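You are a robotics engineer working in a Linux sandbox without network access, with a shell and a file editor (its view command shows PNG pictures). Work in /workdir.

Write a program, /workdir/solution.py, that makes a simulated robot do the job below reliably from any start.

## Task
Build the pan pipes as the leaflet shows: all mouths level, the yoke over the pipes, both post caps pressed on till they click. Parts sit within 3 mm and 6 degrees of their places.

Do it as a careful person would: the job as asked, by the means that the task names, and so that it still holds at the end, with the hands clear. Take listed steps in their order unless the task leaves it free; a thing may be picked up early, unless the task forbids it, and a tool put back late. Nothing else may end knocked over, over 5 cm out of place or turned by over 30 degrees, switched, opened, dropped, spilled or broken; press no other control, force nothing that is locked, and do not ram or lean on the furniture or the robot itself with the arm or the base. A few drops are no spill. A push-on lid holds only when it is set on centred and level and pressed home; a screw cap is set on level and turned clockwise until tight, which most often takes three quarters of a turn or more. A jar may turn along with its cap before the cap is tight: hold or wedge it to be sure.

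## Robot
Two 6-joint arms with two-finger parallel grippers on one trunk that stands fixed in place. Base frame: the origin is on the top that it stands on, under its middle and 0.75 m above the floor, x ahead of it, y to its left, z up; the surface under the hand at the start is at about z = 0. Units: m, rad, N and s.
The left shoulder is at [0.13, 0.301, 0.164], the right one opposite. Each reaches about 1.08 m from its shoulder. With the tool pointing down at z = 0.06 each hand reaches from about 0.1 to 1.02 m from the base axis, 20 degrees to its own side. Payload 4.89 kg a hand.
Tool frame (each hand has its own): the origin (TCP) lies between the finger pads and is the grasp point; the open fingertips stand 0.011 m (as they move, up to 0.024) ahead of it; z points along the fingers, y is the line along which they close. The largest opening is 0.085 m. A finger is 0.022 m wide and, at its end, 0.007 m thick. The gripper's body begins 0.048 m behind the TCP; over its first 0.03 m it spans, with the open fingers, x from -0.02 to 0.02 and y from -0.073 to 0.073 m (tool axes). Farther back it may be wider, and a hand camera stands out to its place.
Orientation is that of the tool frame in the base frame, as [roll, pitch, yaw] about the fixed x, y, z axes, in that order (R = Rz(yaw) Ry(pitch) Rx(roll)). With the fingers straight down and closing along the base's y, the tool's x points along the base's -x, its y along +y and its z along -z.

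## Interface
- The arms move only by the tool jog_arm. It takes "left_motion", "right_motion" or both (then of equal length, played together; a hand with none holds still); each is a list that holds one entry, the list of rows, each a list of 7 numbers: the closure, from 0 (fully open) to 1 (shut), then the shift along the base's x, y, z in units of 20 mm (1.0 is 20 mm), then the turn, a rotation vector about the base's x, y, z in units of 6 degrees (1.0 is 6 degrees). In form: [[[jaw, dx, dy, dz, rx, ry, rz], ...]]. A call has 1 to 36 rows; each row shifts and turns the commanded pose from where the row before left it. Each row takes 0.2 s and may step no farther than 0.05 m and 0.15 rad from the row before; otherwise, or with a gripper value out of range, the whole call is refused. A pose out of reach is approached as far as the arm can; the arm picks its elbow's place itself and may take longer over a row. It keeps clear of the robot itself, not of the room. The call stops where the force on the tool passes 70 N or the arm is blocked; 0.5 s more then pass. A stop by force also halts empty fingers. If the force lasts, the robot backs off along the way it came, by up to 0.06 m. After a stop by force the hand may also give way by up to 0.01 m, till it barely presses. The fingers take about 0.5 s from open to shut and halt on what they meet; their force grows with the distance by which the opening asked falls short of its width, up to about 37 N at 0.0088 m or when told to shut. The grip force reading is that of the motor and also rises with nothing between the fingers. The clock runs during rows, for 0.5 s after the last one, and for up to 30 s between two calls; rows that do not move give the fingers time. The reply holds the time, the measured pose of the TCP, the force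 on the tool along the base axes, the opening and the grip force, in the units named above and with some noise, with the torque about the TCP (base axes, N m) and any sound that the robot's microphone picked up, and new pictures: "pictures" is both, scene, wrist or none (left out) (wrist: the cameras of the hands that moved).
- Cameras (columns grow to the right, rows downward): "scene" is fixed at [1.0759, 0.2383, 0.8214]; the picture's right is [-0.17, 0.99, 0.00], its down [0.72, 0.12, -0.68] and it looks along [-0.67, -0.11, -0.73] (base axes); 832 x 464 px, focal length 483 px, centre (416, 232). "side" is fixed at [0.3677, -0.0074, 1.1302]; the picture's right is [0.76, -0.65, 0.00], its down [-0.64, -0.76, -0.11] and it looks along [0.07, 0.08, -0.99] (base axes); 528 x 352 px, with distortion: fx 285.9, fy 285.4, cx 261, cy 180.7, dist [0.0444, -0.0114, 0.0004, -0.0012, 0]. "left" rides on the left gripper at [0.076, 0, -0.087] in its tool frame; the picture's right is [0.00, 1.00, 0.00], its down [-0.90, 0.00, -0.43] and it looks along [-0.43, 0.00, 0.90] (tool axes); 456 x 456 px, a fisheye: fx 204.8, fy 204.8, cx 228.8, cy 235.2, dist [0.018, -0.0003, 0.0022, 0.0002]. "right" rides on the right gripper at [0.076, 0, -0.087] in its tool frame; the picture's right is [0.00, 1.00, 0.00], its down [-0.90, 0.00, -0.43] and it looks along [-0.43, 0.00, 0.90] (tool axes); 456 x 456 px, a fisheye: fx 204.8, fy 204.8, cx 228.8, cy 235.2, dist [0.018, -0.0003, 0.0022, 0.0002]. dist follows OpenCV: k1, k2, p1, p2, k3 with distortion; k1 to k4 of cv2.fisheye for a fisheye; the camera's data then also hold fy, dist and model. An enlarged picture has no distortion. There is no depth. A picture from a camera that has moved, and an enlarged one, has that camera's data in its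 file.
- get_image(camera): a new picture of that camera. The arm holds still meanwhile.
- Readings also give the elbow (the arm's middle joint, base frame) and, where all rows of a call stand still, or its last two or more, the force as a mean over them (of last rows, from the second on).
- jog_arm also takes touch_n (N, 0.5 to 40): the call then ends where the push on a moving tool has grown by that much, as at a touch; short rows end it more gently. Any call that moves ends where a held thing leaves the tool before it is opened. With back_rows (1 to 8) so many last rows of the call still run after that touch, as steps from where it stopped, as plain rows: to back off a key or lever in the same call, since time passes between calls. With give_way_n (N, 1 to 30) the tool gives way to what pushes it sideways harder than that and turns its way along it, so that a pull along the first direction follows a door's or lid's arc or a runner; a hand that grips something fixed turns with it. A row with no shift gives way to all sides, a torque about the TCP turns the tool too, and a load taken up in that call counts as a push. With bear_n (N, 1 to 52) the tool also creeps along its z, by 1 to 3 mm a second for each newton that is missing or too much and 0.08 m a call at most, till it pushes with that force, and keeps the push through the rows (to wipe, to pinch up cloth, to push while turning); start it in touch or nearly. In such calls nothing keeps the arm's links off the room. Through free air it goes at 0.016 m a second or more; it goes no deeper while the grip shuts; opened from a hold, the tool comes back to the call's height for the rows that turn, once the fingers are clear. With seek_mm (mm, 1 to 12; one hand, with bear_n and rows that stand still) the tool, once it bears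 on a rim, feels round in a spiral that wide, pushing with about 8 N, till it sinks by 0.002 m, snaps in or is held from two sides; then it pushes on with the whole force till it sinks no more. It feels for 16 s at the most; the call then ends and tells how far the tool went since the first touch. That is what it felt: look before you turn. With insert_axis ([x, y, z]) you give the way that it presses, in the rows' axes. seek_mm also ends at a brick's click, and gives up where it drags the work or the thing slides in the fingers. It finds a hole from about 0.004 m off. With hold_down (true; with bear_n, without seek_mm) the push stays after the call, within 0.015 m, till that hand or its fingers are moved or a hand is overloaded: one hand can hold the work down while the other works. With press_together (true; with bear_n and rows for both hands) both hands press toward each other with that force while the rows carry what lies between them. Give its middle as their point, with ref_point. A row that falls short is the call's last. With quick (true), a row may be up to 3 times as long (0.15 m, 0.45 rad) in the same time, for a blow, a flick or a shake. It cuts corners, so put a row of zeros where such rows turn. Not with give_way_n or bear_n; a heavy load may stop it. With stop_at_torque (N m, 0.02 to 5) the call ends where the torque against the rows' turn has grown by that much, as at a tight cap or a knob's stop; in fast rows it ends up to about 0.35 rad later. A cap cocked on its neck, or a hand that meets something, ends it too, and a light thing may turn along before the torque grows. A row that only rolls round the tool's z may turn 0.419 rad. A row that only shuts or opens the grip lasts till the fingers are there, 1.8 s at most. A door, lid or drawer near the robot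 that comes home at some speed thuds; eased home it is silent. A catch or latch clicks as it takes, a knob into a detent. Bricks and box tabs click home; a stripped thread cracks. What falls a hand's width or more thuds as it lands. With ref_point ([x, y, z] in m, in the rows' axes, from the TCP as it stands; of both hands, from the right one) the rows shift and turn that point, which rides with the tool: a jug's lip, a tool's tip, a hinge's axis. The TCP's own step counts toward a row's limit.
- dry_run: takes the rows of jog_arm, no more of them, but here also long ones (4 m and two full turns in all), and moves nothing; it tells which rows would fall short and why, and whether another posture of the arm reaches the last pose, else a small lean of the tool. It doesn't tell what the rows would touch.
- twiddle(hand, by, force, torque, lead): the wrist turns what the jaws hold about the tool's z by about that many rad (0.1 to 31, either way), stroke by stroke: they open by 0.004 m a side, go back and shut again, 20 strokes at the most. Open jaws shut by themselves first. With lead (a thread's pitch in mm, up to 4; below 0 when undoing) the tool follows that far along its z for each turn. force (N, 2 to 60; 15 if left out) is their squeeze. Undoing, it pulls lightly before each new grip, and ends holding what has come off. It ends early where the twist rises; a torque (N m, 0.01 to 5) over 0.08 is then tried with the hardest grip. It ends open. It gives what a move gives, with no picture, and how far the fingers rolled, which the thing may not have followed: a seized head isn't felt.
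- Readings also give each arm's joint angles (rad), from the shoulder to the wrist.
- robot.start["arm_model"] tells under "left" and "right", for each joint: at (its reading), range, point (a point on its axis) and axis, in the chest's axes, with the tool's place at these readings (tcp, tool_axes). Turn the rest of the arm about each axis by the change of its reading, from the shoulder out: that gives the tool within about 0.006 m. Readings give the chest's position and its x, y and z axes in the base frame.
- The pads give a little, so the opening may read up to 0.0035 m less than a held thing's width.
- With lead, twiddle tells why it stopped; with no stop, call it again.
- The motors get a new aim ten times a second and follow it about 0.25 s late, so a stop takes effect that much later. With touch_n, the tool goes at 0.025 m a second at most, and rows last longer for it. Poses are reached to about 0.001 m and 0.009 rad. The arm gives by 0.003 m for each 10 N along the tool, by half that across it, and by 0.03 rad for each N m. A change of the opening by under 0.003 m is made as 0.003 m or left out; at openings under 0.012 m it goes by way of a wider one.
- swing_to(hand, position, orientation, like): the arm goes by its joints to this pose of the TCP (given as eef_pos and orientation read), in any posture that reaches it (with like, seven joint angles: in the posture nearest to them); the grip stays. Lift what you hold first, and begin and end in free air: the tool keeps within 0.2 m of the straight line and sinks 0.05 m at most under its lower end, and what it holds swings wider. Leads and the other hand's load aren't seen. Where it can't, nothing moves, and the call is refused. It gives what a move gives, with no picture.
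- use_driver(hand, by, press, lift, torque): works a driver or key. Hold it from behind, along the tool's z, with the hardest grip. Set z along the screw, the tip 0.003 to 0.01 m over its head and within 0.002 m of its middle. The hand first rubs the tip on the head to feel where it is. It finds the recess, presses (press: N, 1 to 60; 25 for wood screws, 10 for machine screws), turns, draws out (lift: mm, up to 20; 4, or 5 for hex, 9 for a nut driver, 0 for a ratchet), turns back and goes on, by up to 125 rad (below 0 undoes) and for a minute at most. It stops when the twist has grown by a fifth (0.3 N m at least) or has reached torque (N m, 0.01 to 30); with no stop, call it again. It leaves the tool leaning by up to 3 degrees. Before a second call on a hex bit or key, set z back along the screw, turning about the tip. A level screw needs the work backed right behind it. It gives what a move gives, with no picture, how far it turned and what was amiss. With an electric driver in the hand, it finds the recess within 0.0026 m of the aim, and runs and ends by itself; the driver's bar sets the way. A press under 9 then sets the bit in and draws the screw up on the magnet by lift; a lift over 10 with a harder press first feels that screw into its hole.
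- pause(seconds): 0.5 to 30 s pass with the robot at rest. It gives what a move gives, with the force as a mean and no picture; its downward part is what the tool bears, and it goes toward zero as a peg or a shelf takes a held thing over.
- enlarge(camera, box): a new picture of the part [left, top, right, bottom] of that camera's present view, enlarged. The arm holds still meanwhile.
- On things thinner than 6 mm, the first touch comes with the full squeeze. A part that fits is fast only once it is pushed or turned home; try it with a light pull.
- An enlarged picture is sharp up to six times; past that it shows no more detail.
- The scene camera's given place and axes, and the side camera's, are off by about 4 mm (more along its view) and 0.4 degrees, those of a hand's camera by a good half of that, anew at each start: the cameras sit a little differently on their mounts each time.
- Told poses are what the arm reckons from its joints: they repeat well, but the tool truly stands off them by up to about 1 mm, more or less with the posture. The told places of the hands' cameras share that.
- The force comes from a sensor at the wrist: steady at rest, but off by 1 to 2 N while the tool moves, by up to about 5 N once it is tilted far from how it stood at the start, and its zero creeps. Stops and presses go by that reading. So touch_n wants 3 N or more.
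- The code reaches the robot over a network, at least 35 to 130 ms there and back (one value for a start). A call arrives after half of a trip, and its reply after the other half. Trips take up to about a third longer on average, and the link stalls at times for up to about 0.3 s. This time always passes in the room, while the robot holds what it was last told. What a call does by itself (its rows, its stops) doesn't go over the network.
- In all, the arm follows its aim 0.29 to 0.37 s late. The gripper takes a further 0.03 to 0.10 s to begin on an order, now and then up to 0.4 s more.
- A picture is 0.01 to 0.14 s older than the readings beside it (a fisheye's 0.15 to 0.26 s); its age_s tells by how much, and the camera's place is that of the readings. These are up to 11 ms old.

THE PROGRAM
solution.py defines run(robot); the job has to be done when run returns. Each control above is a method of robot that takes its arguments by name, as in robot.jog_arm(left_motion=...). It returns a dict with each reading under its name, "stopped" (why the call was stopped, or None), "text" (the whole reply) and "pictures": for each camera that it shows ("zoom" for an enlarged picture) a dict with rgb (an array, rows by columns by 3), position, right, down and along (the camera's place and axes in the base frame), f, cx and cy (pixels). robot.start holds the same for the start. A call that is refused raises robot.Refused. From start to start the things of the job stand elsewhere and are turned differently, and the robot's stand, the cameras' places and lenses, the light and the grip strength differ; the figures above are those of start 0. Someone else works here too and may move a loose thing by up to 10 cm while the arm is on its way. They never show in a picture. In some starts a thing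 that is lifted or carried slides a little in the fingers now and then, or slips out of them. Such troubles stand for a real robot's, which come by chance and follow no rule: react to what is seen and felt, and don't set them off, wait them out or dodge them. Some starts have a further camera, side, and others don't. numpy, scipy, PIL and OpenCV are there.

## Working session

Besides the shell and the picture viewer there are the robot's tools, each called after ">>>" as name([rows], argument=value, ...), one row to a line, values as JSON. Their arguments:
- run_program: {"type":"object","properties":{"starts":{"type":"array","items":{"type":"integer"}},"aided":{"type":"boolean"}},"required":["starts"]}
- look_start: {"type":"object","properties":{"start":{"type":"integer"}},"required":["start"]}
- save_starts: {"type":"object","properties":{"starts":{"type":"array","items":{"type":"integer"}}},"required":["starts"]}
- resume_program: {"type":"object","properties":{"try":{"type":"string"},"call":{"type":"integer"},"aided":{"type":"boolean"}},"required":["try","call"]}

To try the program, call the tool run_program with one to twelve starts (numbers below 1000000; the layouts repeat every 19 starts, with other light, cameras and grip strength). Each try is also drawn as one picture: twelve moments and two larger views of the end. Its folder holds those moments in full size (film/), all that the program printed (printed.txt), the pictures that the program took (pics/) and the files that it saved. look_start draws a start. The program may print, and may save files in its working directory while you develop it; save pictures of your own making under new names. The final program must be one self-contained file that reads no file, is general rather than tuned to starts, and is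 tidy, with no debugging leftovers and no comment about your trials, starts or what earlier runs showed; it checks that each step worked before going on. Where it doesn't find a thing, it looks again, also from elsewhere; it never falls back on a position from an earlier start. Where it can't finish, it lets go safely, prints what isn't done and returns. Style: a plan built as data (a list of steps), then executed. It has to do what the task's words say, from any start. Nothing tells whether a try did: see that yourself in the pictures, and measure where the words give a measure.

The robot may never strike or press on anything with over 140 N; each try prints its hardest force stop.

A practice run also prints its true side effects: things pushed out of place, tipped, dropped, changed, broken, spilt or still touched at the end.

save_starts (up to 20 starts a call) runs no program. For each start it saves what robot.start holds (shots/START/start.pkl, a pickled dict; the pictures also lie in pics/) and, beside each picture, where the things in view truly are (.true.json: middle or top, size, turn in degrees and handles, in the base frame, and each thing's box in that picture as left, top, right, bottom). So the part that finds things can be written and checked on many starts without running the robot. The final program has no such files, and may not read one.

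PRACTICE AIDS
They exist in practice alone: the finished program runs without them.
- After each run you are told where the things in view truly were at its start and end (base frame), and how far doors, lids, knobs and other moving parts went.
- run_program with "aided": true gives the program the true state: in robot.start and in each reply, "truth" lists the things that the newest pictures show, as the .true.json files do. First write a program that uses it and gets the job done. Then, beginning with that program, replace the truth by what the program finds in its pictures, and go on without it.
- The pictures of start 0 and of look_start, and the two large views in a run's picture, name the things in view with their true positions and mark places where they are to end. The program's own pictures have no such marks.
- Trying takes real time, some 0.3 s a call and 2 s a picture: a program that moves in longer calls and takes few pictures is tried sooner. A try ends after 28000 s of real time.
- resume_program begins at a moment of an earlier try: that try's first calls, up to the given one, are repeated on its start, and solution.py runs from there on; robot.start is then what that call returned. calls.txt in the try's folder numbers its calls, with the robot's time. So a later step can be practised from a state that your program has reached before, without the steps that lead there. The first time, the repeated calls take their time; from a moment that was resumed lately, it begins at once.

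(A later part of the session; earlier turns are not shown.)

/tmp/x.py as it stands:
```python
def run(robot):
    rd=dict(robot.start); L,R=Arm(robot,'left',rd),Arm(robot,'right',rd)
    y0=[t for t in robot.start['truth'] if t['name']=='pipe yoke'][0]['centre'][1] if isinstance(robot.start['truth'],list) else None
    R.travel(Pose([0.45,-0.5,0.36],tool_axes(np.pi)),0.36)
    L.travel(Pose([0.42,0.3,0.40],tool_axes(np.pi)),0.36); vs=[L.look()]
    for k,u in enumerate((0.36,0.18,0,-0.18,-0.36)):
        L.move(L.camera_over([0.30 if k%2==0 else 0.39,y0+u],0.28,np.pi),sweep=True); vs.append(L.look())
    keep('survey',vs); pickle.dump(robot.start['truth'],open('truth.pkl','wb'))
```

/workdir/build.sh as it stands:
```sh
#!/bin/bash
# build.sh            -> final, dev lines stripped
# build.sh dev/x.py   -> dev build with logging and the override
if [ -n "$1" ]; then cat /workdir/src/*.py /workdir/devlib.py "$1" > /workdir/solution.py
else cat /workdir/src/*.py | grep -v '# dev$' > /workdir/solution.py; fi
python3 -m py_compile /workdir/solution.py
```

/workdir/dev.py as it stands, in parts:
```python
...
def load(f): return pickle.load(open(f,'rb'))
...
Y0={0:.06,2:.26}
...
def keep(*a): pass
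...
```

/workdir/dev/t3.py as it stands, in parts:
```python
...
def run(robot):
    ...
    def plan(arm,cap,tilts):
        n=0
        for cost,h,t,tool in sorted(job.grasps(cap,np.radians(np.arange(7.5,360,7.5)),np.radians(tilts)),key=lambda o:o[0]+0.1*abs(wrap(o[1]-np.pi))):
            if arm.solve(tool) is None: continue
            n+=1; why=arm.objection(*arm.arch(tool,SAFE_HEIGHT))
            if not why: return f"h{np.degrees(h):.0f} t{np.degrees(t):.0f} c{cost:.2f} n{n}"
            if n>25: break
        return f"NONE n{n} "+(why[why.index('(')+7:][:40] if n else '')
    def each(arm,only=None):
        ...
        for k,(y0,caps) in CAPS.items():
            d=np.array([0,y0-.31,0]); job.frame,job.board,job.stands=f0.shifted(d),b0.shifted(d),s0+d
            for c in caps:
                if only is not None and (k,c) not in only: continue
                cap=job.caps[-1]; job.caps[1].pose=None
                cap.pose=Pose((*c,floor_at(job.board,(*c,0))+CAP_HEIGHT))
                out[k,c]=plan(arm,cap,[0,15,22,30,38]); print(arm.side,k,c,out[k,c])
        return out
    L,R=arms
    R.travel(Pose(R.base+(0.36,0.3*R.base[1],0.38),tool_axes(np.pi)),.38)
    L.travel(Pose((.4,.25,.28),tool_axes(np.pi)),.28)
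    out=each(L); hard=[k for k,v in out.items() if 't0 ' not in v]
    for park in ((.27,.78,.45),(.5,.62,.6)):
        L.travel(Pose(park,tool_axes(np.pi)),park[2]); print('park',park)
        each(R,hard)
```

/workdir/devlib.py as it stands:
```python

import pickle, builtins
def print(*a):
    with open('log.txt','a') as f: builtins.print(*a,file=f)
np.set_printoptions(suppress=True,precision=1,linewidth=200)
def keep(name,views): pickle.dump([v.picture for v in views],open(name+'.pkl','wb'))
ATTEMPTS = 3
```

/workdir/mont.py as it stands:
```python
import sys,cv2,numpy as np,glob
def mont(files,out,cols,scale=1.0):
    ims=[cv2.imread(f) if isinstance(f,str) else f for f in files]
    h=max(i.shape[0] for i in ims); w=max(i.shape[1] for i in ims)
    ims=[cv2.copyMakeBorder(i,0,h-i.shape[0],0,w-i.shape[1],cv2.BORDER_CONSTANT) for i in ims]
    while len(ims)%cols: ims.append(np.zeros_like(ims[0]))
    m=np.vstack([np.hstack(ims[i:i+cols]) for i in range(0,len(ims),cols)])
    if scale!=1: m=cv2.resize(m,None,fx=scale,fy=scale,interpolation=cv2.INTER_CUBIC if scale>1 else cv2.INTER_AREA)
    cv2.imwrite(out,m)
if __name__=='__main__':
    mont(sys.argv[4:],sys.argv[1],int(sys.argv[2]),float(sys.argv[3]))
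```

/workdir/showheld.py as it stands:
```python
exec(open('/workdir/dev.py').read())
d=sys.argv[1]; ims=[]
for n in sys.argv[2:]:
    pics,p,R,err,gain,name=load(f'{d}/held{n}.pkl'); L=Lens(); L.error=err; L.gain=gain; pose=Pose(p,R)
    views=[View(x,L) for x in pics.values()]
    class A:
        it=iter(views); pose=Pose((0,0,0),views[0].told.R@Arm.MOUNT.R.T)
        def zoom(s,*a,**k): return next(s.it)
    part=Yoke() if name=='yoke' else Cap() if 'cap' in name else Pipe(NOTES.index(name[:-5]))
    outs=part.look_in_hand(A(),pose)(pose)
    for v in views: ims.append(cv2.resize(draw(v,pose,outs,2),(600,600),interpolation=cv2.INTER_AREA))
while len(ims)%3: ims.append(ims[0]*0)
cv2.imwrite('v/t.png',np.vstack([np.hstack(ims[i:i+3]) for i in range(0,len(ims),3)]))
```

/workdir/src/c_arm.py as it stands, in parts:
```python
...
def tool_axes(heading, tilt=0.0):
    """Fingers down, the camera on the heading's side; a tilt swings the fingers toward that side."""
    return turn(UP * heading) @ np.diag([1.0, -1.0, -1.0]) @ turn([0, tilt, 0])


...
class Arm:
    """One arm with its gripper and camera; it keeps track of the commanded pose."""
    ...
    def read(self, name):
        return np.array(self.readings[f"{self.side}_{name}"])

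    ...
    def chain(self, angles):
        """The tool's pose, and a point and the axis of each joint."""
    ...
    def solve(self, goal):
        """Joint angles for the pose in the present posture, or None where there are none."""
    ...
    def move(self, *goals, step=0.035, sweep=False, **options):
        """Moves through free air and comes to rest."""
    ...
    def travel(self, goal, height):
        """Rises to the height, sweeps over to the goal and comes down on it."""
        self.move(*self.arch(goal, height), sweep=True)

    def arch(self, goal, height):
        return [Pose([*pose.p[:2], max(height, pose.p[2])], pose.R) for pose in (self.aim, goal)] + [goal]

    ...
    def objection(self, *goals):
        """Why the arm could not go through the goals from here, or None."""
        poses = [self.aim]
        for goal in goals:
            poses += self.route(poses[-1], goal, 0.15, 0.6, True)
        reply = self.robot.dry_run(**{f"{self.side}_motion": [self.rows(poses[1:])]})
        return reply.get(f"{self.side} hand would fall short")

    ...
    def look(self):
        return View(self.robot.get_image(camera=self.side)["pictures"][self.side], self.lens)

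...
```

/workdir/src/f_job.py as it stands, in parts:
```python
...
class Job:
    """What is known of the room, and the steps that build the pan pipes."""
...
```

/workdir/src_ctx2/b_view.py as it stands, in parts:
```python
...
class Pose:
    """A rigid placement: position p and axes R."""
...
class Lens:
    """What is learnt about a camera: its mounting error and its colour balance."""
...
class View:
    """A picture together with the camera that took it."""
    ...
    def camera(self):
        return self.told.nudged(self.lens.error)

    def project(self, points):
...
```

View /workdir/v/t.png

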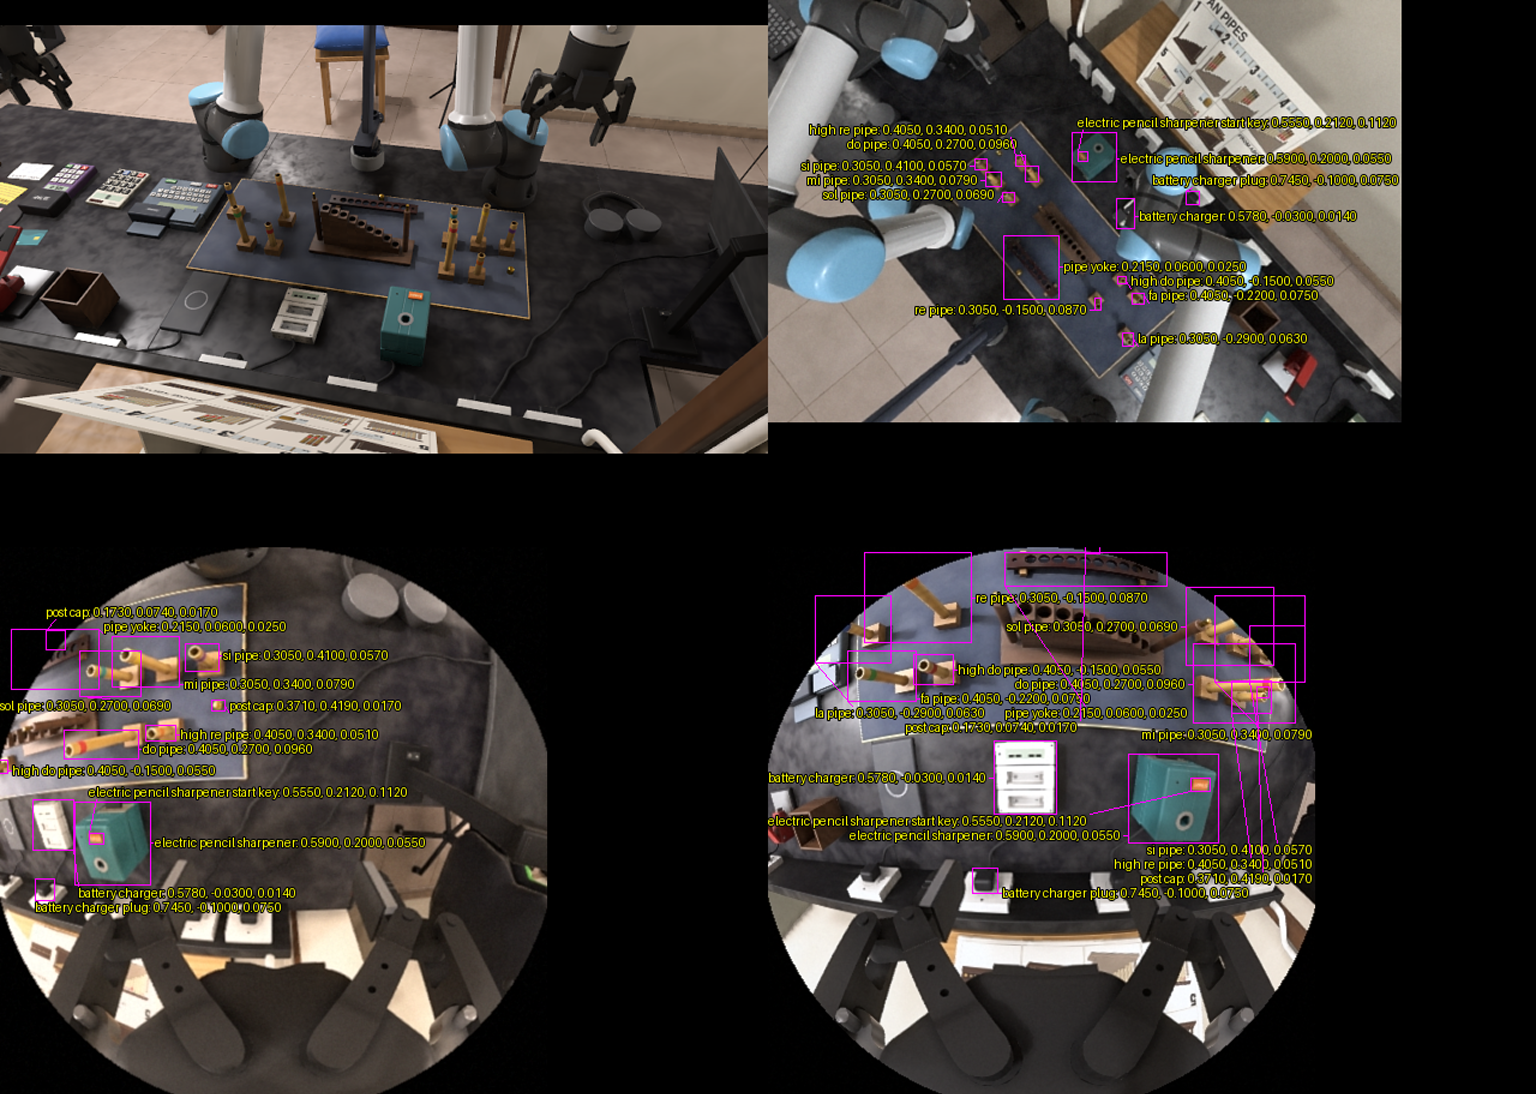

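```bash
cd /workdir; cat > dev/t4.py <<'EOF'
def run(robot):
    job=Job(robot); L,R=job.arms
    R.travel(Pose(R.base+(0.36,0.3*R.base[1],0.33),tool_axes(np.pi)),.33)
    L.travel(Pose((.45,.2,.33),tool_axes(np.pi)),.33)
    V=[]
    for arm,p,h,t in ((L,(.45,.3,.42),90,105),(L,(.45,.2,.33),180,0),(L,(.33,.15,.42),170,100),(L,(.45,.2,.33),180,0),(L,(.45,.0,.42),270,105)):
        g=Pose(p,tool_axes(np.radians(h),np.radians(t)))
        why=arm.objection(g); print(p,h,t,why)
        if why: continue
        arm.move(g)
        if t: V.append(arm.look())
    keep('room',V)
EOF
./build.sh dev/t4.py
```

```text
(no output)
```

>>> run_program(starts=[0])

```text
start 0: the program ran to its end; ended at 21 s after 11 calls; force stops 0; side effects: none; picture: runs/019_start0/film.png
truly, at the start (base frame, m): do pipe middle [0.405, 0.27, 0.096], turned -90.0 degrees; re pipe middle [0.305, -0.15, 0.087], turned -90.0 degrees; mi pipe middle [0.305, 0.34, 0.079], turned -90.0 degrees; fa pipe middle [0.405, -0.22, 0.075], turned -90.0 degrees; sol pipe middle [0.305, 0.27, 0.069], turned -90.0 degrees; la pipe middle [0.305, -0.29, 0.063], turned -90.0 degrees; si pipe middle [0.305, 0.41, 0.057], turned -90.0 degrees; high do pipe middle [0.405, -0.15, 0.055], turned -90.0 degrees; high re pipe middle [0.405, 0.34, 0.051], turned -90.0 degrees; pipe yoke middle [0.215, 0.06, 0.025], turned -90.0 degrees; post cap middle [0.371, 0.419, 0.017], turned 10.0 degrees; post cap middle [0.173, 0.074, 0.017], turned 159.0 degrees; electric pencil sharpener start key middle [0.555, 0.212, 0.112], slid to -0.0 (shut 0.0, open 0.003); battery charger middle [0.578, -0.03, 0.014], turned -90.0 degrees; battery charger plug middle [0.745, -0.1, 0.075], turned -90.0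 degrees; electric pencil sharpener middle [0.59, 0.2, 0.055], turned -90.0 degrees
truly, at the end (base frame, m): do pipe middle [0.405, 0.27, 0.096], turned -90.0 degrees; re pipe middle [0.305, -0.15, 0.087], turned -90.0 degrees; mi pipe middle [0.305, 0.34, 0.079], turned -90.0 degrees; fa pipe middle [0.405, -0.22, 0.075], turned -90.0 degrees; sol pipe middle [0.305, 0.27, 0.069], turned -90.0 degrees; la pipe middle [0.305, -0.29, 0.063], turned -90.0 degrees; si pipe middle [0.305, 0.41, 0.057], turned -90.0 degrees; high do pipe middle [0.405, -0.15, 0.055], turned -90.0 degrees; high re pipe middle [0.405, 0.34, 0.051], turned -90.0 degrees; pipe yoke middle [0.215, 0.06, 0.025], turned -90.0 degrees; post cap middle [0.371, 0.419, 0.017], turned 10.0 degrees; post cap middle [0.173, 0.074, 0.017], turned 159.0 degrees; electric pencil sharpener start key middle [0.555, 0.212, 0.112], slid to -0.0 (shut 0.0, open 0.003); electric pencil sharpener middle [0.59, 0.2, 0.055], turned -90.0 degrees; desk stapler lever middle [0.609, -0.68, 0.096], turned to -0.0 degrees (shut 0.0, open 20.0); label printer letter p key middle [0.285, -0.535, 0.026], slid to -0.0 (shut 0.0, open 0.003)
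truly, parts that move: electric pencil sharpener start key slides from 0 (shut) to 3 (open) mm: -0 at the start, -0 to -0 on the way, -0 at the end; desk stapler lever turns from 0 (shut) to 20 (open) degrees: -0 at the start, -0 to -0 on the way, -0 at the end; label printer letter p key slides from 0 (shut) to 3 (open) mm: -0 at the start, -0 to -0 on the way, -0 at the end; label printer letter o key slides from 0 (shut) to 3 (open) mm: -0 at the start, -0 to -0 on the way, -0 at the end; label printer letter i key slides from 0 (shut) to 3 (open) mm: -0 at the start, -0 to -0 on the way, -0 at the end
```

```bash
cd /workdir && cat runs/019_start0/log.txt | cut -c1-200; python3 mont.py v/t.png 3 1.15 runs/019_start0/pics/*left.png
```

```text
(0.45, 0.3, 0.42) 90 105 row 5 (row 5: the arm would meet the robot's body; short by 0.004 m and 0.07 rad; no clear posture reaches the last pose from here; it does with the tool turned by [-0.192, 0.
(0.45, 0.2, 0.33) 180 0 None
(0.33, 0.15, 0.42) 170 100 None
(0.45, 0.2, 0.33) 180 0 None
(0.45, 0.0, 0.42) 270 105 row 5 (row 5: joint 4 at its end (1 is at the shoulder); short by 0.012 m and 0.105 rad; another posture of the arm reaches the last pose)
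```

View /workdir/v/t.png

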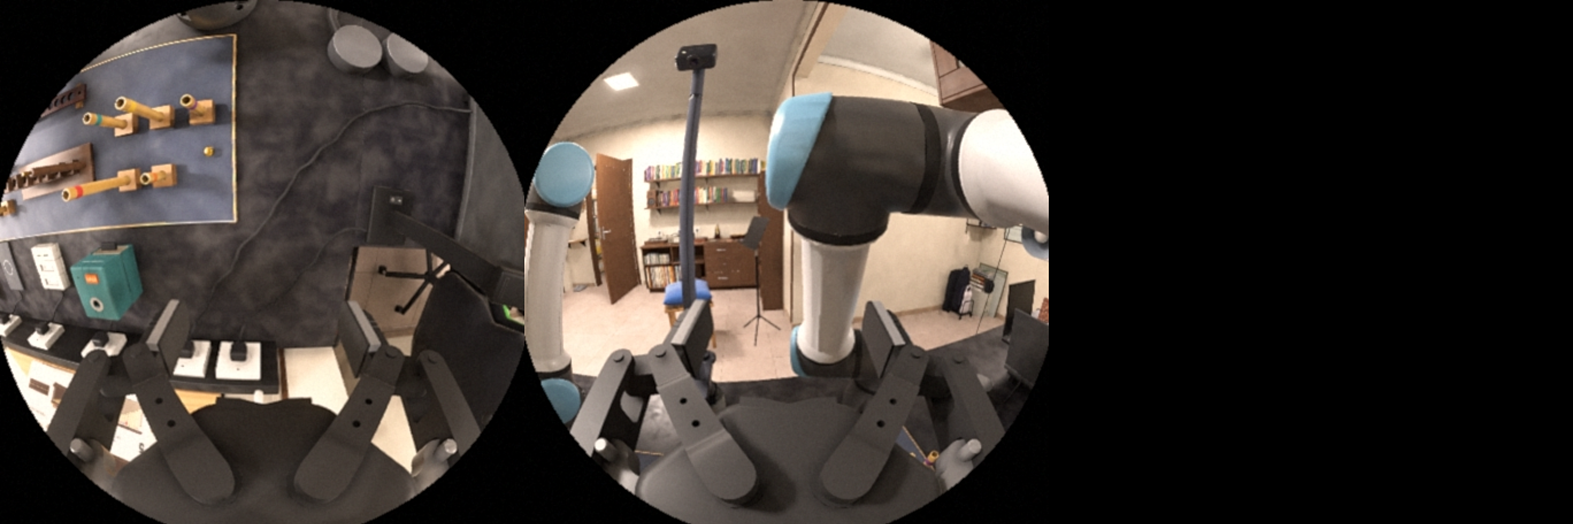

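```bash
cd /workdir && cat > /tmp/t.py <<'EOF'
exec(open('/workdir/dev.py').read())
v=View(load('runs/019_start0/room.pkl')[0],Lens()); print(v.camera.p)
im=cv2.resize(v.picture['rgb'][:200,300:,::-1].copy(),None,fx=5,fy=5,interpolation=cv2.INTER_CUBIC)
for y,z,col in ((.62,.72,(0,255,0)),(.62,.76,(0,0,255))):
    P=np.c_[np.linspace(-.2,.8,21),np.full(21,y),np.full(21,z)]
    for p,u in zip(P,(v.project(P)-(300,0))*5):
        cv2.circle(im,tuple(int(a) for a in u),3,col,-1); cv2.putText(im,f'{p[0]:.2f}',tuple(int(a) for a in u),0,.4,col)
cv2.imwrite('v/t.png',im)
EOF
python3 /tmp/t.py
```

```text
[0.43 0.13 0.48]
```

View /workdir/v/t.png

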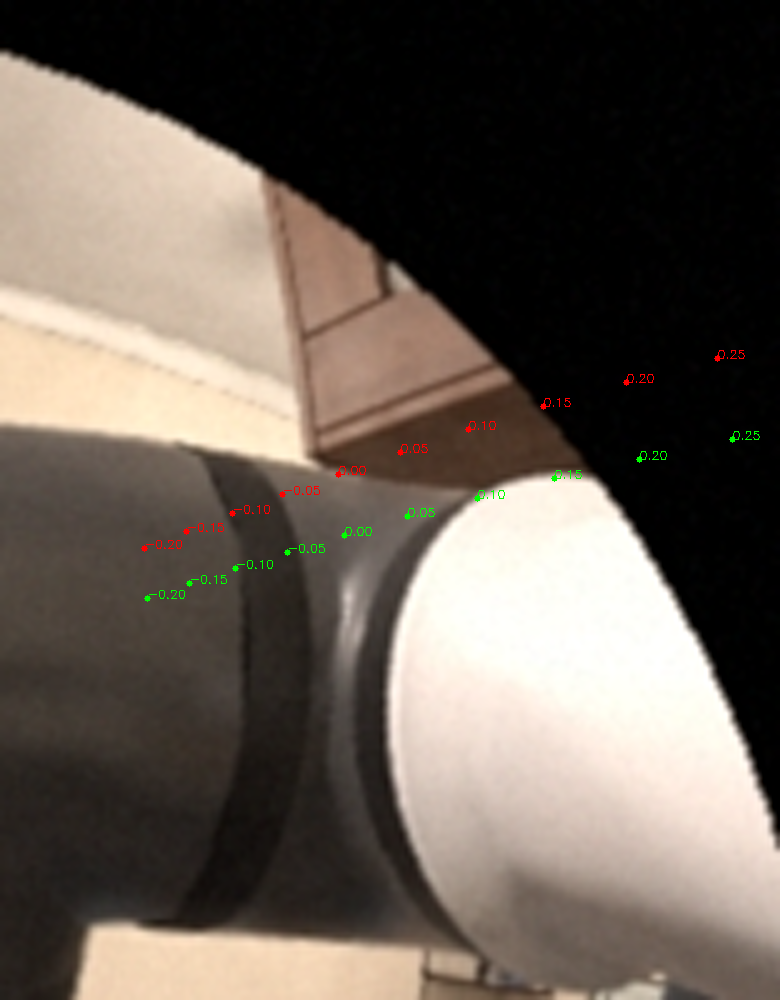

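```bash
cd /workdir; python3 - <<'EOF'
s=open('dev/t3.py').read()
i=s.index('    L,R=arms')
s=s[:i]+'''    L,R=arms
    R.travel(Pose(R.base+(0.36,0.3*R.base[1],0.33),tool_axes(np.pi)),.33)
    hard=[(1,(0.283,0.379)),(12,(0.147,0.316)),(14,(0.22,-0.221)),(13,(0.184,0.433)),(30,(.17,.38)),(30,(.3,.25)),(30,(.25,.42))]
    for az,r in ((25,.45),(60,.3),(90,.28),(115,.28)):
        a=np.radians(az); p=L.base+(r*np.cos(a),r*np.sin(a),.33)
        L.travel(Pose(p,tool_axes(np.pi+a/2)),.33); print('park',az,r,p)
        each(R,hard)
'''
s=s.replace("if n>25: break","if n>14: break").replace("np.arange(7.5,360,7.5)","np.arange(15,360,15)")
open('dev/t3.py','w').write(s)
EOF
./build.sh dev/t3.py
```

```text
(no output)
```

>>> run_program(starts=[12])

```text
start 12: the program ran to its end; ended at 72 s after 317 calls; force stops 0; side effects: none; picture: runs/020_start12/film.png
truly, at the start (base frame, m): do pipe middle [0.405, 0.52, 0.096], turned -90.0 degrees; re pipe middle [0.305, 0.1, 0.087], turned -90.0 degrees; mi pipe middle [0.305, 0.59, 0.079], turned -90.0 degrees; fa pipe middle [0.405, 0.03, 0.075], turned -90.0 degrees; sol pipe middle [0.305, 0.52, 0.069], turned -90.0 degrees; la pipe middle [0.305, -0.04, 0.063], turned -90.0 degrees; si pipe middle [0.305, 0.66, 0.057], turned -90.0 degrees; high do pipe middle [0.405, 0.1, 0.055], turned -90.0 degrees; high re pipe middle [0.405, 0.59, 0.051], turned -90.0 degrees; pipe yoke middle [0.215, 0.31, 0.025], turned -90.0 degrees; post cap middle [0.147, 0.316, 0.008], turned -9.0 degrees; post cap middle [0.379, 0.149, 0.017], turned -76.0 degrees; electric pencil sharpener start key middle [0.555, 0.462, 0.112], slid to -0.0 (shut 0.0, open 0.003); label printer battery cover middle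 [0.351, -0.155, 0.032], turned to 0.0 degrees (shut 0.0, open 115.0); label printer letter q key middle [0.285, -0.132, 0.026], slid to -0.0 (shut 0.0, open 0.003); electric pencil sharpener middle [0.59, 0.45, 0.055], turned -90.0 degrees
truly, at the end (base frame, m): do pipe middle [0.405, 0.52, 0.096], turned -90.0 degrees; re pipe middle [0.305, 0.1, 0.087], turned -90.0 degrees; mi pipe middle [0.305, 0.59, 0.079], turned -90.0 degrees; fa pipe middle [0.405, 0.03, 0.075], turned -90.0 degrees; sol pipe middle [0.305, 0.52, 0.069], turned -90.0 degrees; la pipe middle [0.305, -0.04, 0.063], turned -90.0 degrees; si pipe middle [0.305, 0.66, 0.057], turned -90.0 degrees; high do pipe middle [0.405, 0.1, 0.055], turned -90.0 degrees; high re pipe middle [0.405, 0.59, 0.051], turned -90.0 degrees; pipe yoke middle [0.215, 0.31, 0.025], turned -90.0 degrees; post cap middle [0.147, 0.316, 0.008], turned -9.0 degrees; post cap middle [0.379, 0.149, 0.017], turned -76.0 degrees; desk stapler lever middle [0.609, -0.43, 0.096], turned to -0.0 degrees (shut 0.0, open 20.0); card terminal one key middle [0.28, -0.536, 0.028], slid to -0.0 (shut 0.0, open 0.003); card terminal two key middle [0.28, -0.56, 0.028], slid to -0.0 (shut 0.0, open 0.003); bank card middle [0.47, -0.54, 0.001], turned -80.0 degrees
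truly, parts that move: electric pencil sharpener start key slides from 0 (shut) to 3 (open) mm: -0 at the start, -0 to -0 on the way, -0 at the end; label printer battery cover turns from 0 (shut) to 115 (open) degrees: 0 at the start, 0 to 0 on the way, 0 at the end; label printer letter q key slides from 0 (shut) to 3 (open) mm: -0 at the start, -0 to -0 on the way, -0 at the end; desk stapler lever turns from 0 (shut) to 20 (open) degrees: -0 at the start, -0 to -0 on the way, -0 at the end; card terminal one key slides from 0 (shut) to 3 (open) mm: -0 at the start, -0 to -0 on the way, -0 at the end; card terminal two key slides from 0 (shut) to 3 (open) mm: -0 at the start, -0 to -0 on the way, -0 at the end
```

```bash
cd /workdir && cat runs/020_start12/log.txt | cut -c1-200
```

```text
park 25 0.45 [0.5 0.6 0.3]
right 1 (0.283, 0.379) NONE n15 : the arm would meet the other arm; shor
right 12 (0.147, 0.316) NONE n7 : the arm would meet the other arm; shor
right 13 (0.184, 0.433) NONE n15 : the arm would meet the other arm; shor
right 14 (0.22, -0.221) h180 t0 c0.02 n1
right 30 (0.25, 0.42) NONE n15 : the arm would meet the other arm; shor
right 30 (0.17, 0.38) NONE n15 : the arm would meet the other arm; shor
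right 30 (0.3, 0.25) NONE n10  the arm would meet the other arm; short
park 60 0.3 [0.2 0.7 0.3]
right 1 (0.283, 0.379) NONE n15 : the arm would meet the other arm; shor
right 12 (0.147, 0.316) NONE n7 : the arm would meet the other arm; shor
right 13 (0.184, 0.433) NONE n15 : the arm would meet the other arm; shor
right 14 (0.22, -0.221) h180 t0 c0.02 n1
right 30 (0.25, 0.42) NONE n15 : the arm would meet the other arm; shor
right 30 (0.17, 0.38) NONE n15 : the arm would meet the other arm; shor
right 30 (0.3, 0.25) NONE n10  the arm would meet the other arm; short
park 90 0.28 [0.1 0.7 0.3]
right 1 (0.283, 0.379) NONE n15 : the arm would meet the other arm; shor
right 12 (0.147, 0.316) NONE n7 : the arm would meet the other arm; shor
right 13 (0.184, 0.433) NONE n15 : the arm would meet the other arm; shor
right 14 (0.22, -0.221) h180 t0 c0.02 n1
right 30 (0.25, 0.42) NONE n15 : the arm would meet the other arm; shor
right 30 (0.17, 0.38) NONE n15 : the arm would meet the other arm; shor
right 30 (0.3, 0.25) NONE n10  the arm would meet the other arm; short
park 115 0.28 [-0.1  0.7  0.3]
right 1 (0.283, 0.379) NONE n15 : the arm would meet the other arm; shor
right 12 (0.147, 0.316) NONE n7 : the arm would meet the other arm; shor
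right 13 (0.184, 0.433) NONE n15 : the arm would meet the other arm; shor
right 14 (0.22, -0.221) h180 t0 c0.02 n1
right 30 (0.25, 0.42) NONE n15 : the arm would meet the other arm; shor
right 30 (0.17, 0.38) NONE n15 : the arm would meet the other arm; shor
right 30 (0.3, 0.25) NONE n10  the arm would meet the other arm; short
```

```bash
cd /workdir && cat > /tmp/t.py <<'EOF'
exec(open('/workdir/dev.py').read())
s=load('shots/12/start.pkl')
class Rb: start=s
L,R=[Arm(Rb,k,dict(s)) for k in ('left','right')]
print(np.array(s['arm_model']['right']['point']), s['arm_model']['right']['axis'], s['arm_model']['right']['range'],s['arm_model']['left']['range'])
def links(arm,pose):
    q=arm.solve(pose); t,p,a=arm.chain(q); return np.vstack([p,t.p]),q
for az,r in ((25,.45),(60,.3),(90,.28),(115,.28),(115,.5)):
    a=np.radians(az); P,q=links(L,Pose(L.base+(r*np.cos(a),r*np.sin(a),.33),tool_axes(np.pi+a/2))); print(az,r,q); print(P.T)
for c in ((.283,.379,.035),(.283,.379,.26),(.147,.316,.03)):
    P,q=links(R,Pose(c,tool_axes(np.pi))); print(c,q); print(P.T)
EOF
python3 /tmp/t.py
```

```text
[[ 0.06 -0.42  0.  ]
 [-0.03 -0.31  0.  ]
 [-0.03 -0.31  0.  ]
 [ 0.09 -0.39  0.42]
 [ 0.39 -0.14  0.44]
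 [ 0.31 -0.05  0.44]
 [ 0.39  0.02  0.34]] [[0.0, 0.0, 1.0], [-0.6292, 0.7772, 0.0], [0.0, 0.0, 0.0], [-0.6292, 0.7772, 0.0], [0.6292, -0.7772, 0.0], [-0.7772, -0.6292, -0.0008], [0.0008, 0.0004, -1.0]] [[-2.96706, 2.96706], [-1.65806, 1.95477], [0.0, 0.0], [0.03491, 2.86234], [-1.15192, 4.76475], [-2.96706, 2.96706], [-3.05433, 3.05433]] [[-2.96706, 2.96706], [-1.65806, 1.95477], [0.0, 0.0], [0.03491, 2.86234], [-1.15192, 4.76475], [-2.96706, 2.96706], [-3.05433, 3.05433]]
25 0.45 [-0.74 -0.15  1.75  1.6   1.57 -0.52]
[[0.06 0.15 0.02 0.31 0.39 0.47 0.47]
 [0.42 0.32 0.37 0.64 0.54 0.61 0.61]
 [0.16 0.16 0.58 0.57 0.57 0.47 0.33]]
60 0.3 [-1.51 -0.55  2.    1.46  1.57 -0.99]
[[0.06 0.2  0.05 0.08 0.2  0.21 0.21]
 [0.42 0.41 0.2  0.59 0.58 0.68 0.68]
 [0.16 0.16 0.53 0.57 0.57 0.47 0.33]]
90 0.28 [-2.07 -0.61  2.03  1.42  1.57 -1.28]
[[ 0.06  0.18  0.18 -0.    0.11  0.06  0.06]
 [ 0.42  0.49  0.21  0.55  0.61  0.7   0.7 ]
 [ 0.16  0.16  0.51  0.57  0.57  0.47  0.33]]
115 0.28 [-2.51 -0.61  2.03  1.42  1.57 -1.5 ]
[[ 0.06  0.14  0.26 -0.05  0.02 -0.06 -0.06]
 [ 0.42  0.53  0.28  0.51  0.61  0.67  0.67]
 [ 0.16  0.16  0.51  0.57  0.57  0.47  0.33]]
115 0.5 [-2.28 -0.02  1.64  1.61  1.57 -1.27]
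[[ 0.06  0.17  0.07 -0.18 -0.09 -0.15 -0.15]
 [ 0.42  0.51  0.42  0.71  0.8   0.87  0.87]
 [ 0.16  0.16  0.59  0.57  0.57  0.47  0.33]]
(0.283, 0.379, 0.035) [1.14 0.96 0.95 1.91 1.57 1.14]
[[ 0.06 -0.07  0.2   0.36  0.24  0.28  0.28]
 [-0.42 -0.36 -0.1   0.23  0.29  0.38  0.38]
 [ 0.16  0.16  0.41  0.28  0.28  0.18  0.04]]
(0.283, 0.379, 0.26) [1.14 0.9  0.48 1.38 1.57 1.14]
[[ 0.06 -0.07  0.19  0.36  0.24  0.28  0.28]
 [-0.42 -0.36 -0.11  0.23  0.29  0.38  0.38]
 [ 0.16  0.16  0.43  0.5   0.5   0.4   0.26]]
(0.147, 0.316, 0.03) [1.27 0.76 1.35 2.11 1.57 1.27]
[[ 0.06 -0.07  0.14  0.24  0.12  0.15  0.15]
 [-0.42 -0.38 -0.14  0.18  0.22  0.32  0.32]
 [ 0.16  0.16  0.47  0.27  0.27  0.17  0.03]]
```

```bash
cd /workdir && python3 - <<'EOF'
s=open('dev/t3.py').read()
i=s.index('    for az,r in')
s=s[:i]+'''    for az,r in ((90,.3),(120,.5),(140,.5)):
        a=np.radians(az); p=L.base+(r*np.cos(a),r*np.sin(a),.36)
        L.travel(Pose(p,tool_axes(np.pi+a/2)),.36); print('park',az,r,p)
        if r>.4: each(R,hard)
    for h in (0.001,np.pi,2*np.pi-.001):
      for t in (0,15,-15):
        print(h,t,R.objection(*R.arch(Pose((.143,.316,.027),tool_axes(h,np.radians(t))),.26)))
'''
open('dev/t3.py','w').write(s)
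EOF
./build.sh dev/t3.py
```

```text
(no output)
```

>>> run_program(starts=[12])

```text
start 12: the program ran to its end; ended at 42 s after 117 calls; force stops 0; side effects: none; picture: runs/021_start12/film.png
truly, at the start (base frame, m): do pipe middle [0.405, 0.52, 0.096], turned -90.0 degrees; re pipe middle [0.305, 0.1, 0.087], turned -90.0 degrees; mi pipe middle [0.305, 0.59, 0.079], turned -90.0 degrees; fa pipe middle [0.405, 0.03, 0.075], turned -90.0 degrees; sol pipe middle [0.305, 0.52, 0.069], turned -90.0 degrees; la pipe middle [0.305, -0.04, 0.063], turned -90.0 degrees; si pipe middle [0.305, 0.66, 0.057], turned -90.0 degrees; high do pipe middle [0.405, 0.1, 0.055], turned -90.0 degrees; high re pipe middle [0.405, 0.59, 0.051], turned -90.0 degrees; pipe yoke middle [0.215, 0.31, 0.025], turned -90.0 degrees; post cap middle [0.147, 0.316, 0.008], turned -9.0 degrees; post cap middle [0.379, 0.149, 0.017], turned -76.0 degrees; electric pencil sharpener start key middle [0.555, 0.462, 0.112], slid to -0.0 (shut 0.0, open 0.003); label printer battery cover middle [0.351, -0.155, 0.032], turned to 0.0 degrees (shut 0.0, open 115.0); label printer letter q key middle [0.285, -0.132, 0.026], slid to -0.0 (shut 0.0, open 0.003); electric pencil sharpener middle [0.59, 0.45, 0.055], turned -90.0 degrees
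truly, at the end (base frame, m): do pipe middle [0.405, 0.52, 0.096], turned -90.0 degrees; re pipe middle [0.305, 0.1, 0.087], turned -90.0 degrees; mi pipe middle [0.305, 0.59, 0.079], turned -90.0 degrees; fa pipe middle [0.405, 0.03, 0.075], turned -90.0 degrees; sol pipe middle [0.305, 0.52, 0.069], turned -90.0 degrees; la pipe middle [0.305, -0.04, 0.063], turned -90.0 degrees; si pipe middle [0.305, 0.66, 0.057], turned -90.0 degrees; high do pipe middle [0.405, 0.1, 0.055], turned -90.0 degrees; high re pipe middle [0.405, 0.59, 0.051], turned -90.0 degrees; pipe yoke middle [0.215, 0.31, 0.025], turned -90.0 degrees; post cap middle [0.147, 0.316, 0.008], turned -9.0 degrees; post cap middle [0.379, 0.149, 0.017], turned -76.0 degrees; desk stapler lever middle [0.609, -0.43, 0.096], turned to -0.0 degrees (shut 0.0, open 20.0); card terminal one key middle [0.28, -0.536, 0.028], slid to -0.0 (shut 0.0, open 0.003); card terminal two key middle [0.28, -0.56, 0.028], slid to -0.0 (shut 0.0, open 0.003); bank card middle [0.47, -0.54, 0.001], turned -80.0 degrees
truly, parts that move: electric pencil sharpener start key slides from 0 (shut) to 3 (open) mm: -0 at the start, -0 to -0 on the way, -0 at the end; label printer battery cover turns from 0 (shut) to 115 (open) degrees: 0 at the start, 0 to 0 on the way, 0 at the end; label printer letter q key slides from 0 (shut) to 3 (open) mm: -0 at the start, -0 to -0 on the way, -0 at the end; desk stapler lever turns from 0 (shut) to 20 (open) degrees: -0 at the start, -0 to -0 on the way, -0 at the end; card terminal one key slides from 0 (shut) to 3 (open) mm: -0 at the start, -0 to -0 on the way, -0 at the end; card terminal two key slides from 0 (shut) to 3 (open) mm: -0 at the start, -0 to -0 on the way, -0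 at the end
```

```bash
cd /workdir && cat runs/021_start12/log.txt | cut -c1-250
```

```text
park 90 0.3 [0.1 0.7 0.4]
park 120 0.5 [-0.2  0.9  0.4]
right 1 (0.283, 0.379) h180 t0 c0.14 n1
right 12 (0.147, 0.316) NONE n7 : the arm would meet the robot's body; s
right 13 (0.184, 0.433) NONE n15 : the arm would meet the other arm; shor
right 14 (0.22, -0.221) h180 t0 c0.02 n1
right 30 (0.25, 0.42) NONE n15 : joint 3 at its end (1 is at the should
right 30 (0.17, 0.38) NONE n15 : the arm would meet the other arm; shor
right 30 (0.3, 0.25) h345 t38 c1.31 n1
park 140 0.5 [-0.3  0.7  0.4]
right 1 (0.283, 0.379) h180 t0 c0.14 n1
right 12 (0.147, 0.316) NONE n7 : the arm would meet the robot's body; s
right 13 (0.184, 0.433) NONE n15 : the arm would meet the robot's body; s
right 14 (0.22, -0.221) h180 t0 c0.02 n1
right 30 (0.25, 0.42) h255 t0 c0.24 n9
right 30 (0.17, 0.38) NONE n15 : the arm would meet the other arm; shor
right 30 (0.3, 0.25) h345 t38 c1.31 n1
0.001 0 row 9, 10, 11, 12, 13 (row 9: joint 6 at its end (1 is at the shoulder); short by 0.083 m and 0.227 rad; no clear posture reaches the last pose from here)
0.001 15 row 9, 10, 11, 12, 13 (row 9: joint 6 at its end (1 is at the shoulder); short by 0.083 m and 0.209 rad; no clear posture reaches the last pose from here)
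0.001 -15 row 9, 10, 11, 12, 13 (row 9: joint 6 at its end (1 is at the shoulder); short by 0.083 m and 0.227 rad; no clear posture reaches the last pose from here)
3.141592653589793 0 row 12, 13 (row 12: the arm would meet the other arm; short by 0.024 m and 0.0 rad; no clear posture reaches the last pose from here)
3.141592653589793 15 row 13 (row 13: the arm would meet the robot's body; short by 0.059 m and 0.0 rad; no clear posture reaches the last pose from here)
3.141592653589793 -15 row 12, 13 (row 12: the arm would meet the other arm; short by 0.045 m and 0.0 rad; no clear posture reaches the last pose from here)
6.282185307179586 0 row 12, 13 (row 12: the arm would meet the other arm; short by 0.024 m and 0.0 rad; no clear posture reaches the last pose from here)
6.282185307179586 15 row 12, 13 (row 12: the arm would meet the other arm; short by 0.045 m and 0.0 rad; no clear posture reaches the last pose from here)
6.282185307179586 -15 row 13 (row 13: the arm would meet the robot's body; short by 0.059 m and 0.0 rad; no clear posture reaches the last pose from here)
```

```bash
cd /workdir; python3 - <<'EOF'
exec(open('/workdir/dev.py').read())
import cv2
ims=[]
for s in range(19):
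    d=load(f'shots/{s}/start.pkl'); p=d['pictures']['scene']; print(s,Y0[s],np.array(p['position']),np.array(p['along']),np.array(d['right_eef_pos']),np.array(d['left_eef_pos']))
EOF
python3 mont.py v/t.png 2 0.9 shots/7/pics/000_scene.png shots/9/pics/000_scene.png shots/15/pics/000_scene.png shots/17/pics/000_scene.png
```

```text
0 0.06 [1.08 0.24 0.82] [-0.67 -0.11 -0.73] [ 0.56 -0.    0.31] [0.47 0.51 0.32]
1 0.31 [-0.13 -0.27  1.25] [ 0.42  0.45 -0.79] [0.39 0.05 0.29] [0.39 0.51 0.38]
2 0.26 [ 0.03 -0.42  1.17] [ 0.29  0.54 -0.79] [0.39 0.04 0.38] [0.35 0.89 0.3 ]
3 0.11 [ 0.15 -0.63  0.7 ] [ 0.38  0.7  -0.6 ] [0.39 0.04 0.32] [0.44 0.52 0.35]
4 0.11 [1.09 0.41 0.78] [-0.69 -0.19 -0.7 ] [0.47 0.04 0.31] [0.5  0.62 0.38]
5 0.16 [ 0.02 -0.2   0.96] [ 0.37  0.45 -0.81] [0.47 0.06 0.29] [0.51 0.6  0.29]
6 0.16 [0.96 0.48 0.98] [-0.52 -0.17 -0.84] [0.38 0.05 0.29] [0.31 0.78 0.31]
7 0.31 [1.2  0.08 0.73] [-0.8   0.21 -0.57] [0.39 0.01 0.35] [0.38 0.54 0.38]
8 0.16 [ 1.1  -0.17  0.68] [-0.69  0.45 -0.57] [0.47 0.09 0.34] [0.29 0.77 0.31]
9 0.31 [0.34 1.3  0.71] [ 0.13 -0.85 -0.52] [0.39 0.04 0.37] [0.21 0.93 0.37]
10 0.16 [1.15 0.38 0.83] [-0.71 -0.08 -0.69] [0.47 0.09 0.29] [0.31 0.79 0.37]
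11 0.11 [0.34 0.95 0.64] [ 0.08 -0.83 -0.55] [0.56 0.04 0.3 ] [0.47 0.53 0.31]
12 0.31 [ 1.11 -0.11  0.68] [-0.68  0.46 -0.58] [0.39 0.02 0.36] [0.37 0.5  0.38]
13 0.16 [1.13 0.34 0.85] [-0.69 -0.01 -0.72] [0.39 0.   0.37] [0.31 0.78 0.38]
14 0.16 [1.19 0.43 0.83] [-0.74 -0.15 -0.66] [0.56 0.   0.31] [0.3  0.77 0.34]
15 0.31 [1.13 0.57 0.86] [-0.68 -0.15 -0.71] [0.39 0.05 0.33] [0.21 0.92 0.32]
16 0.16 [1.15 0.25 0.81] [-0.72 -0.06 -0.7 ] [0.38 0.05 0.32] [0.43 0.48 0.36]
17 0.31 [ 0.19 -0.17  0.98] [ 0.24  0.45 -0.86] [0.38 0.07 0.34] [0.21 0.92 0.36]
18 0.11 [ 0.34 -0.69  0.68] [ 0.17  0.78 -0.6 ] [ 0.56 -0.    0.32] [0.49 0.59 0.31]
```

View /workdir/v/t.png

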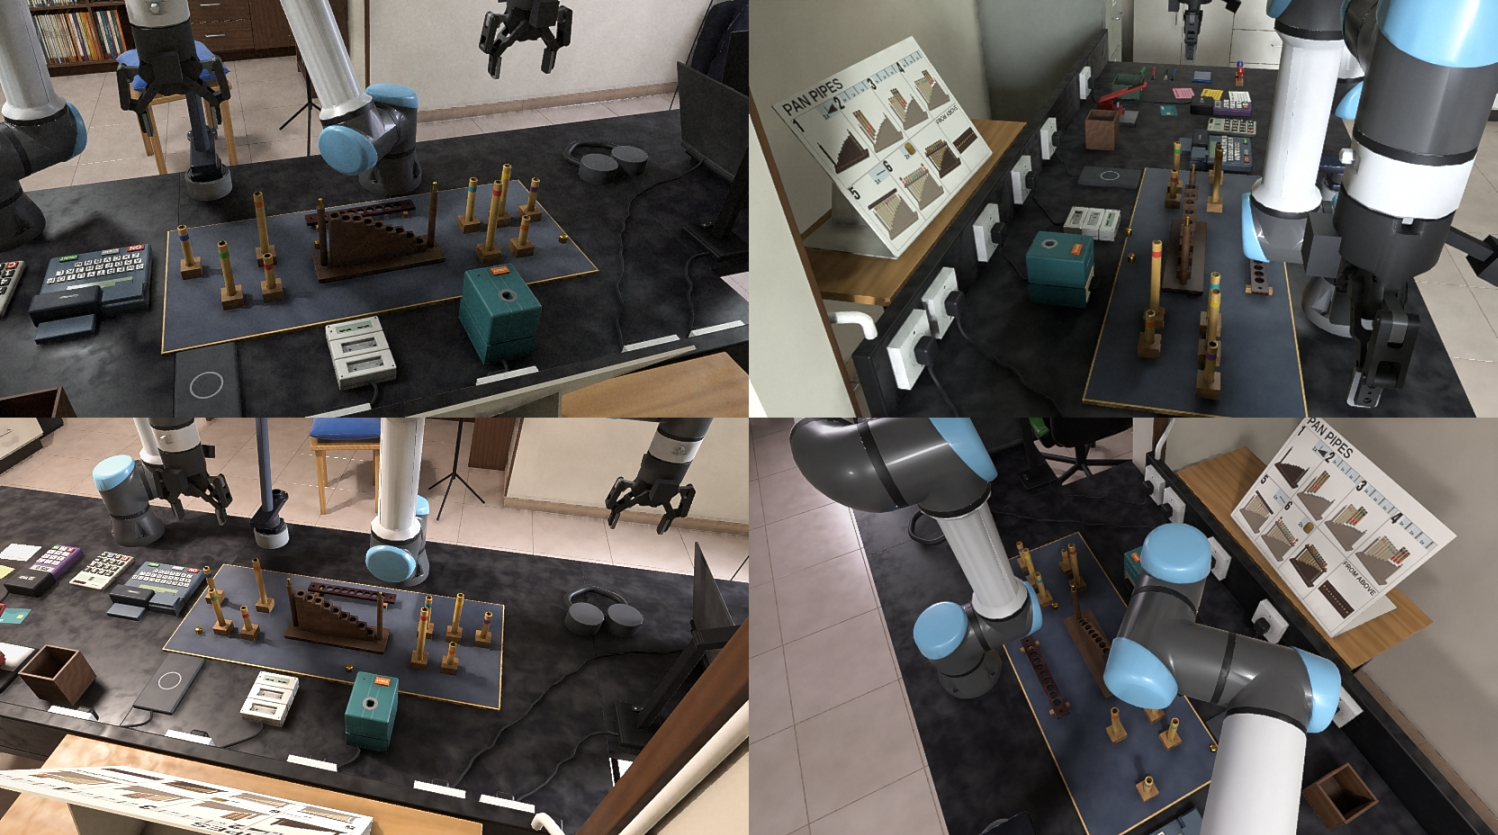

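```bash
cd /workdir && for d in runs/017_*; do sed -n '/STEP 11/,/STEP 12/p' $d/log.txt; grep -c . $d/log.txt; grep " held" $d/log.txt | awk '{printf "%s ", $0}' | grep -oP '\] \[[^]]*\] 0\.\d+|\] \[[^]]*\] 1\.0' | grep -oP '[-\d.]+ *\] ' | tr -d ']\n'; echo; done; python3 showheld.py runs/017_start23 19 20
```

```text
STEP 11 lay the yoke over the pipes 360.2
 grasp yoke 90 22 0.9 None
  yoke [215.1 309.9  29. ] -89.84439406632474 0.84
  yoke [215.4 310.   29. ] -89.82360950180443 0.79
 width 0.0319 23.8 [-2.2 -0.7 -0.8]
 held 19 [-0.3 -1.  -1.2] [-0.1 -2.1 -0.1] [-0.3 -1.  -1.2] 0.83 0.0319 0 0
 held 20 [0.1 0.2 0.2] [-0.1  1.5 -2.1] [0.1 0.2 0.2] 0.79 0.0319 0 0
 miss [0.1 0.3 0. ]
 lower [359.9 309.7 162.2] None [-2.2 -0.6 -0.8] [  9. -26. -11.]
  yoke [359.6 309.7 163. ] -89.8361113298967 0.59
STEP 12 put on the first cap 388.8
170
-0.5 0.4 -0.1 0.3 -0.3 0.4 0.3 -0.1 0.3 -0.  0.1 0.1 -0.1 0.1 0.6 0.4 0.5 -0.2 -1.2 0.2 
STEP 11 lay the yoke over the pipes 384.3
 grasp yoke 90 15 0.78 None
  yoke [215.1 259.5  29. ] -89.94316124574944 0.73
  yoke [215.4 260.1  29. ] -89.8597906384118 0.71
 width 0.032 44.0 [-1.7 -0.5  3.2]
 held 19 [ 0.2 -0.9 -1.7] [-0.   1.3 -1.3] [ 0.2 -0.9 -1.7] 0.77 0.032 0 0
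 held 20 [-0.2 -0.1 -0.4] [-0.1  3.1 -1.8] [-0.2 -0.1 -0.4] 0.72 0.032 0 0
 miss [ 0.2 -1.   0. ]
 miss [-0.4  0.5  0. ]
 lower [360.5 259.7 162.6] None [-0.1 -0.8  0. ] [ 9. -2.  1.]
  yoke [360.3 259.4 163. ] -89.89998498119704 0.61
STEP 12 put on the first cap 416.8
178
-0.3 0.3 -0.6 0.6 -0.2 0.2 -0.1 -0.1 0.3 0.1 0.1 0.2 -0.2 -0. -0.1 0.3 0.5 0.4 -1.7 -0.4 0.1 0.1 
STEP 11 lay the yoke over the pipes 368.2
 grasp yoke 270 0 0.02 None
  yoke [214.2 109.4  29. ] -90.09936343174856 0.82
  yoke [214.2 109.7  29. ] -90.11309407863675 0.84
 width 0.032 35.8 [-0.8  0.4 -0.2]
 held 19 [-0.3 -0.2 -0.2] [-0.  -2.6  0.1] [-0.3 -0.2 -0.2] 0.89 0.032 0 0
 held 20 [ 0.2 -0.1 -0.3] [-0.1 -3.3  1.3] [ 0.2 -0.1 -0.3] 0.84 0.032 0 0
 miss [0.3 0.  0. ]
 lower [359.6 109.1 162.4] None [-0.3  0.3  0.2] [-8. -3.  1.]
  yoke [359.3 109.1 163. ] -90.1934578059753 0.66
STEP 12 put on the first cap 393.1
182
-0.9 0.6 -0.5 0.4 0.6 -0.2 -0.9 0.6 0.  0.2 -0.2 0.4 0.  0.2 -0.  0.1 0.6 -0.3 -0.2 -0.3 0.1 0.  
STEP 11 lay the yoke over the pipes 366.1
 grasp yoke 270 0 0.02 None
  yoke [215.  110.2  29. ] -89.88491569991069 0.82
  yoke [215.  110.5  29. ] -89.85748283254559 0.87
 width 0.032 38.6 [-0.4  0.3  0. ]
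 held 19 [-0.1 -0.2 -6.9] [ 0.  -0.   0.7] [-0.1 -0.2 -6.9] 0.94 0.032 0 0
 held 20 [ 0.1 -0.2 -0.1] [-0.1 -2.9  0.2] [ 0.1 -0.2 -0.1] 0.88 0.032 0 0
 miss [ 0.3 -0.1  0. ]
 lower [360.  109.9 162.3] None [-0.3  0.3 -0.3] [-5. -3. -1.]
  yoke [360.2 110.5 163. ] -89.90692207542311 0.72
STEP 12 put on the first cap 391.5
187
-0.7 0.7 -0.  0.8 -0.4 0.1 -0.  0.5 0.  -0.2 0.7 0.1 -0.1 0.  0.6 0.2 0.2 0.2 -6.9 -0.1 0.1 0.  
```

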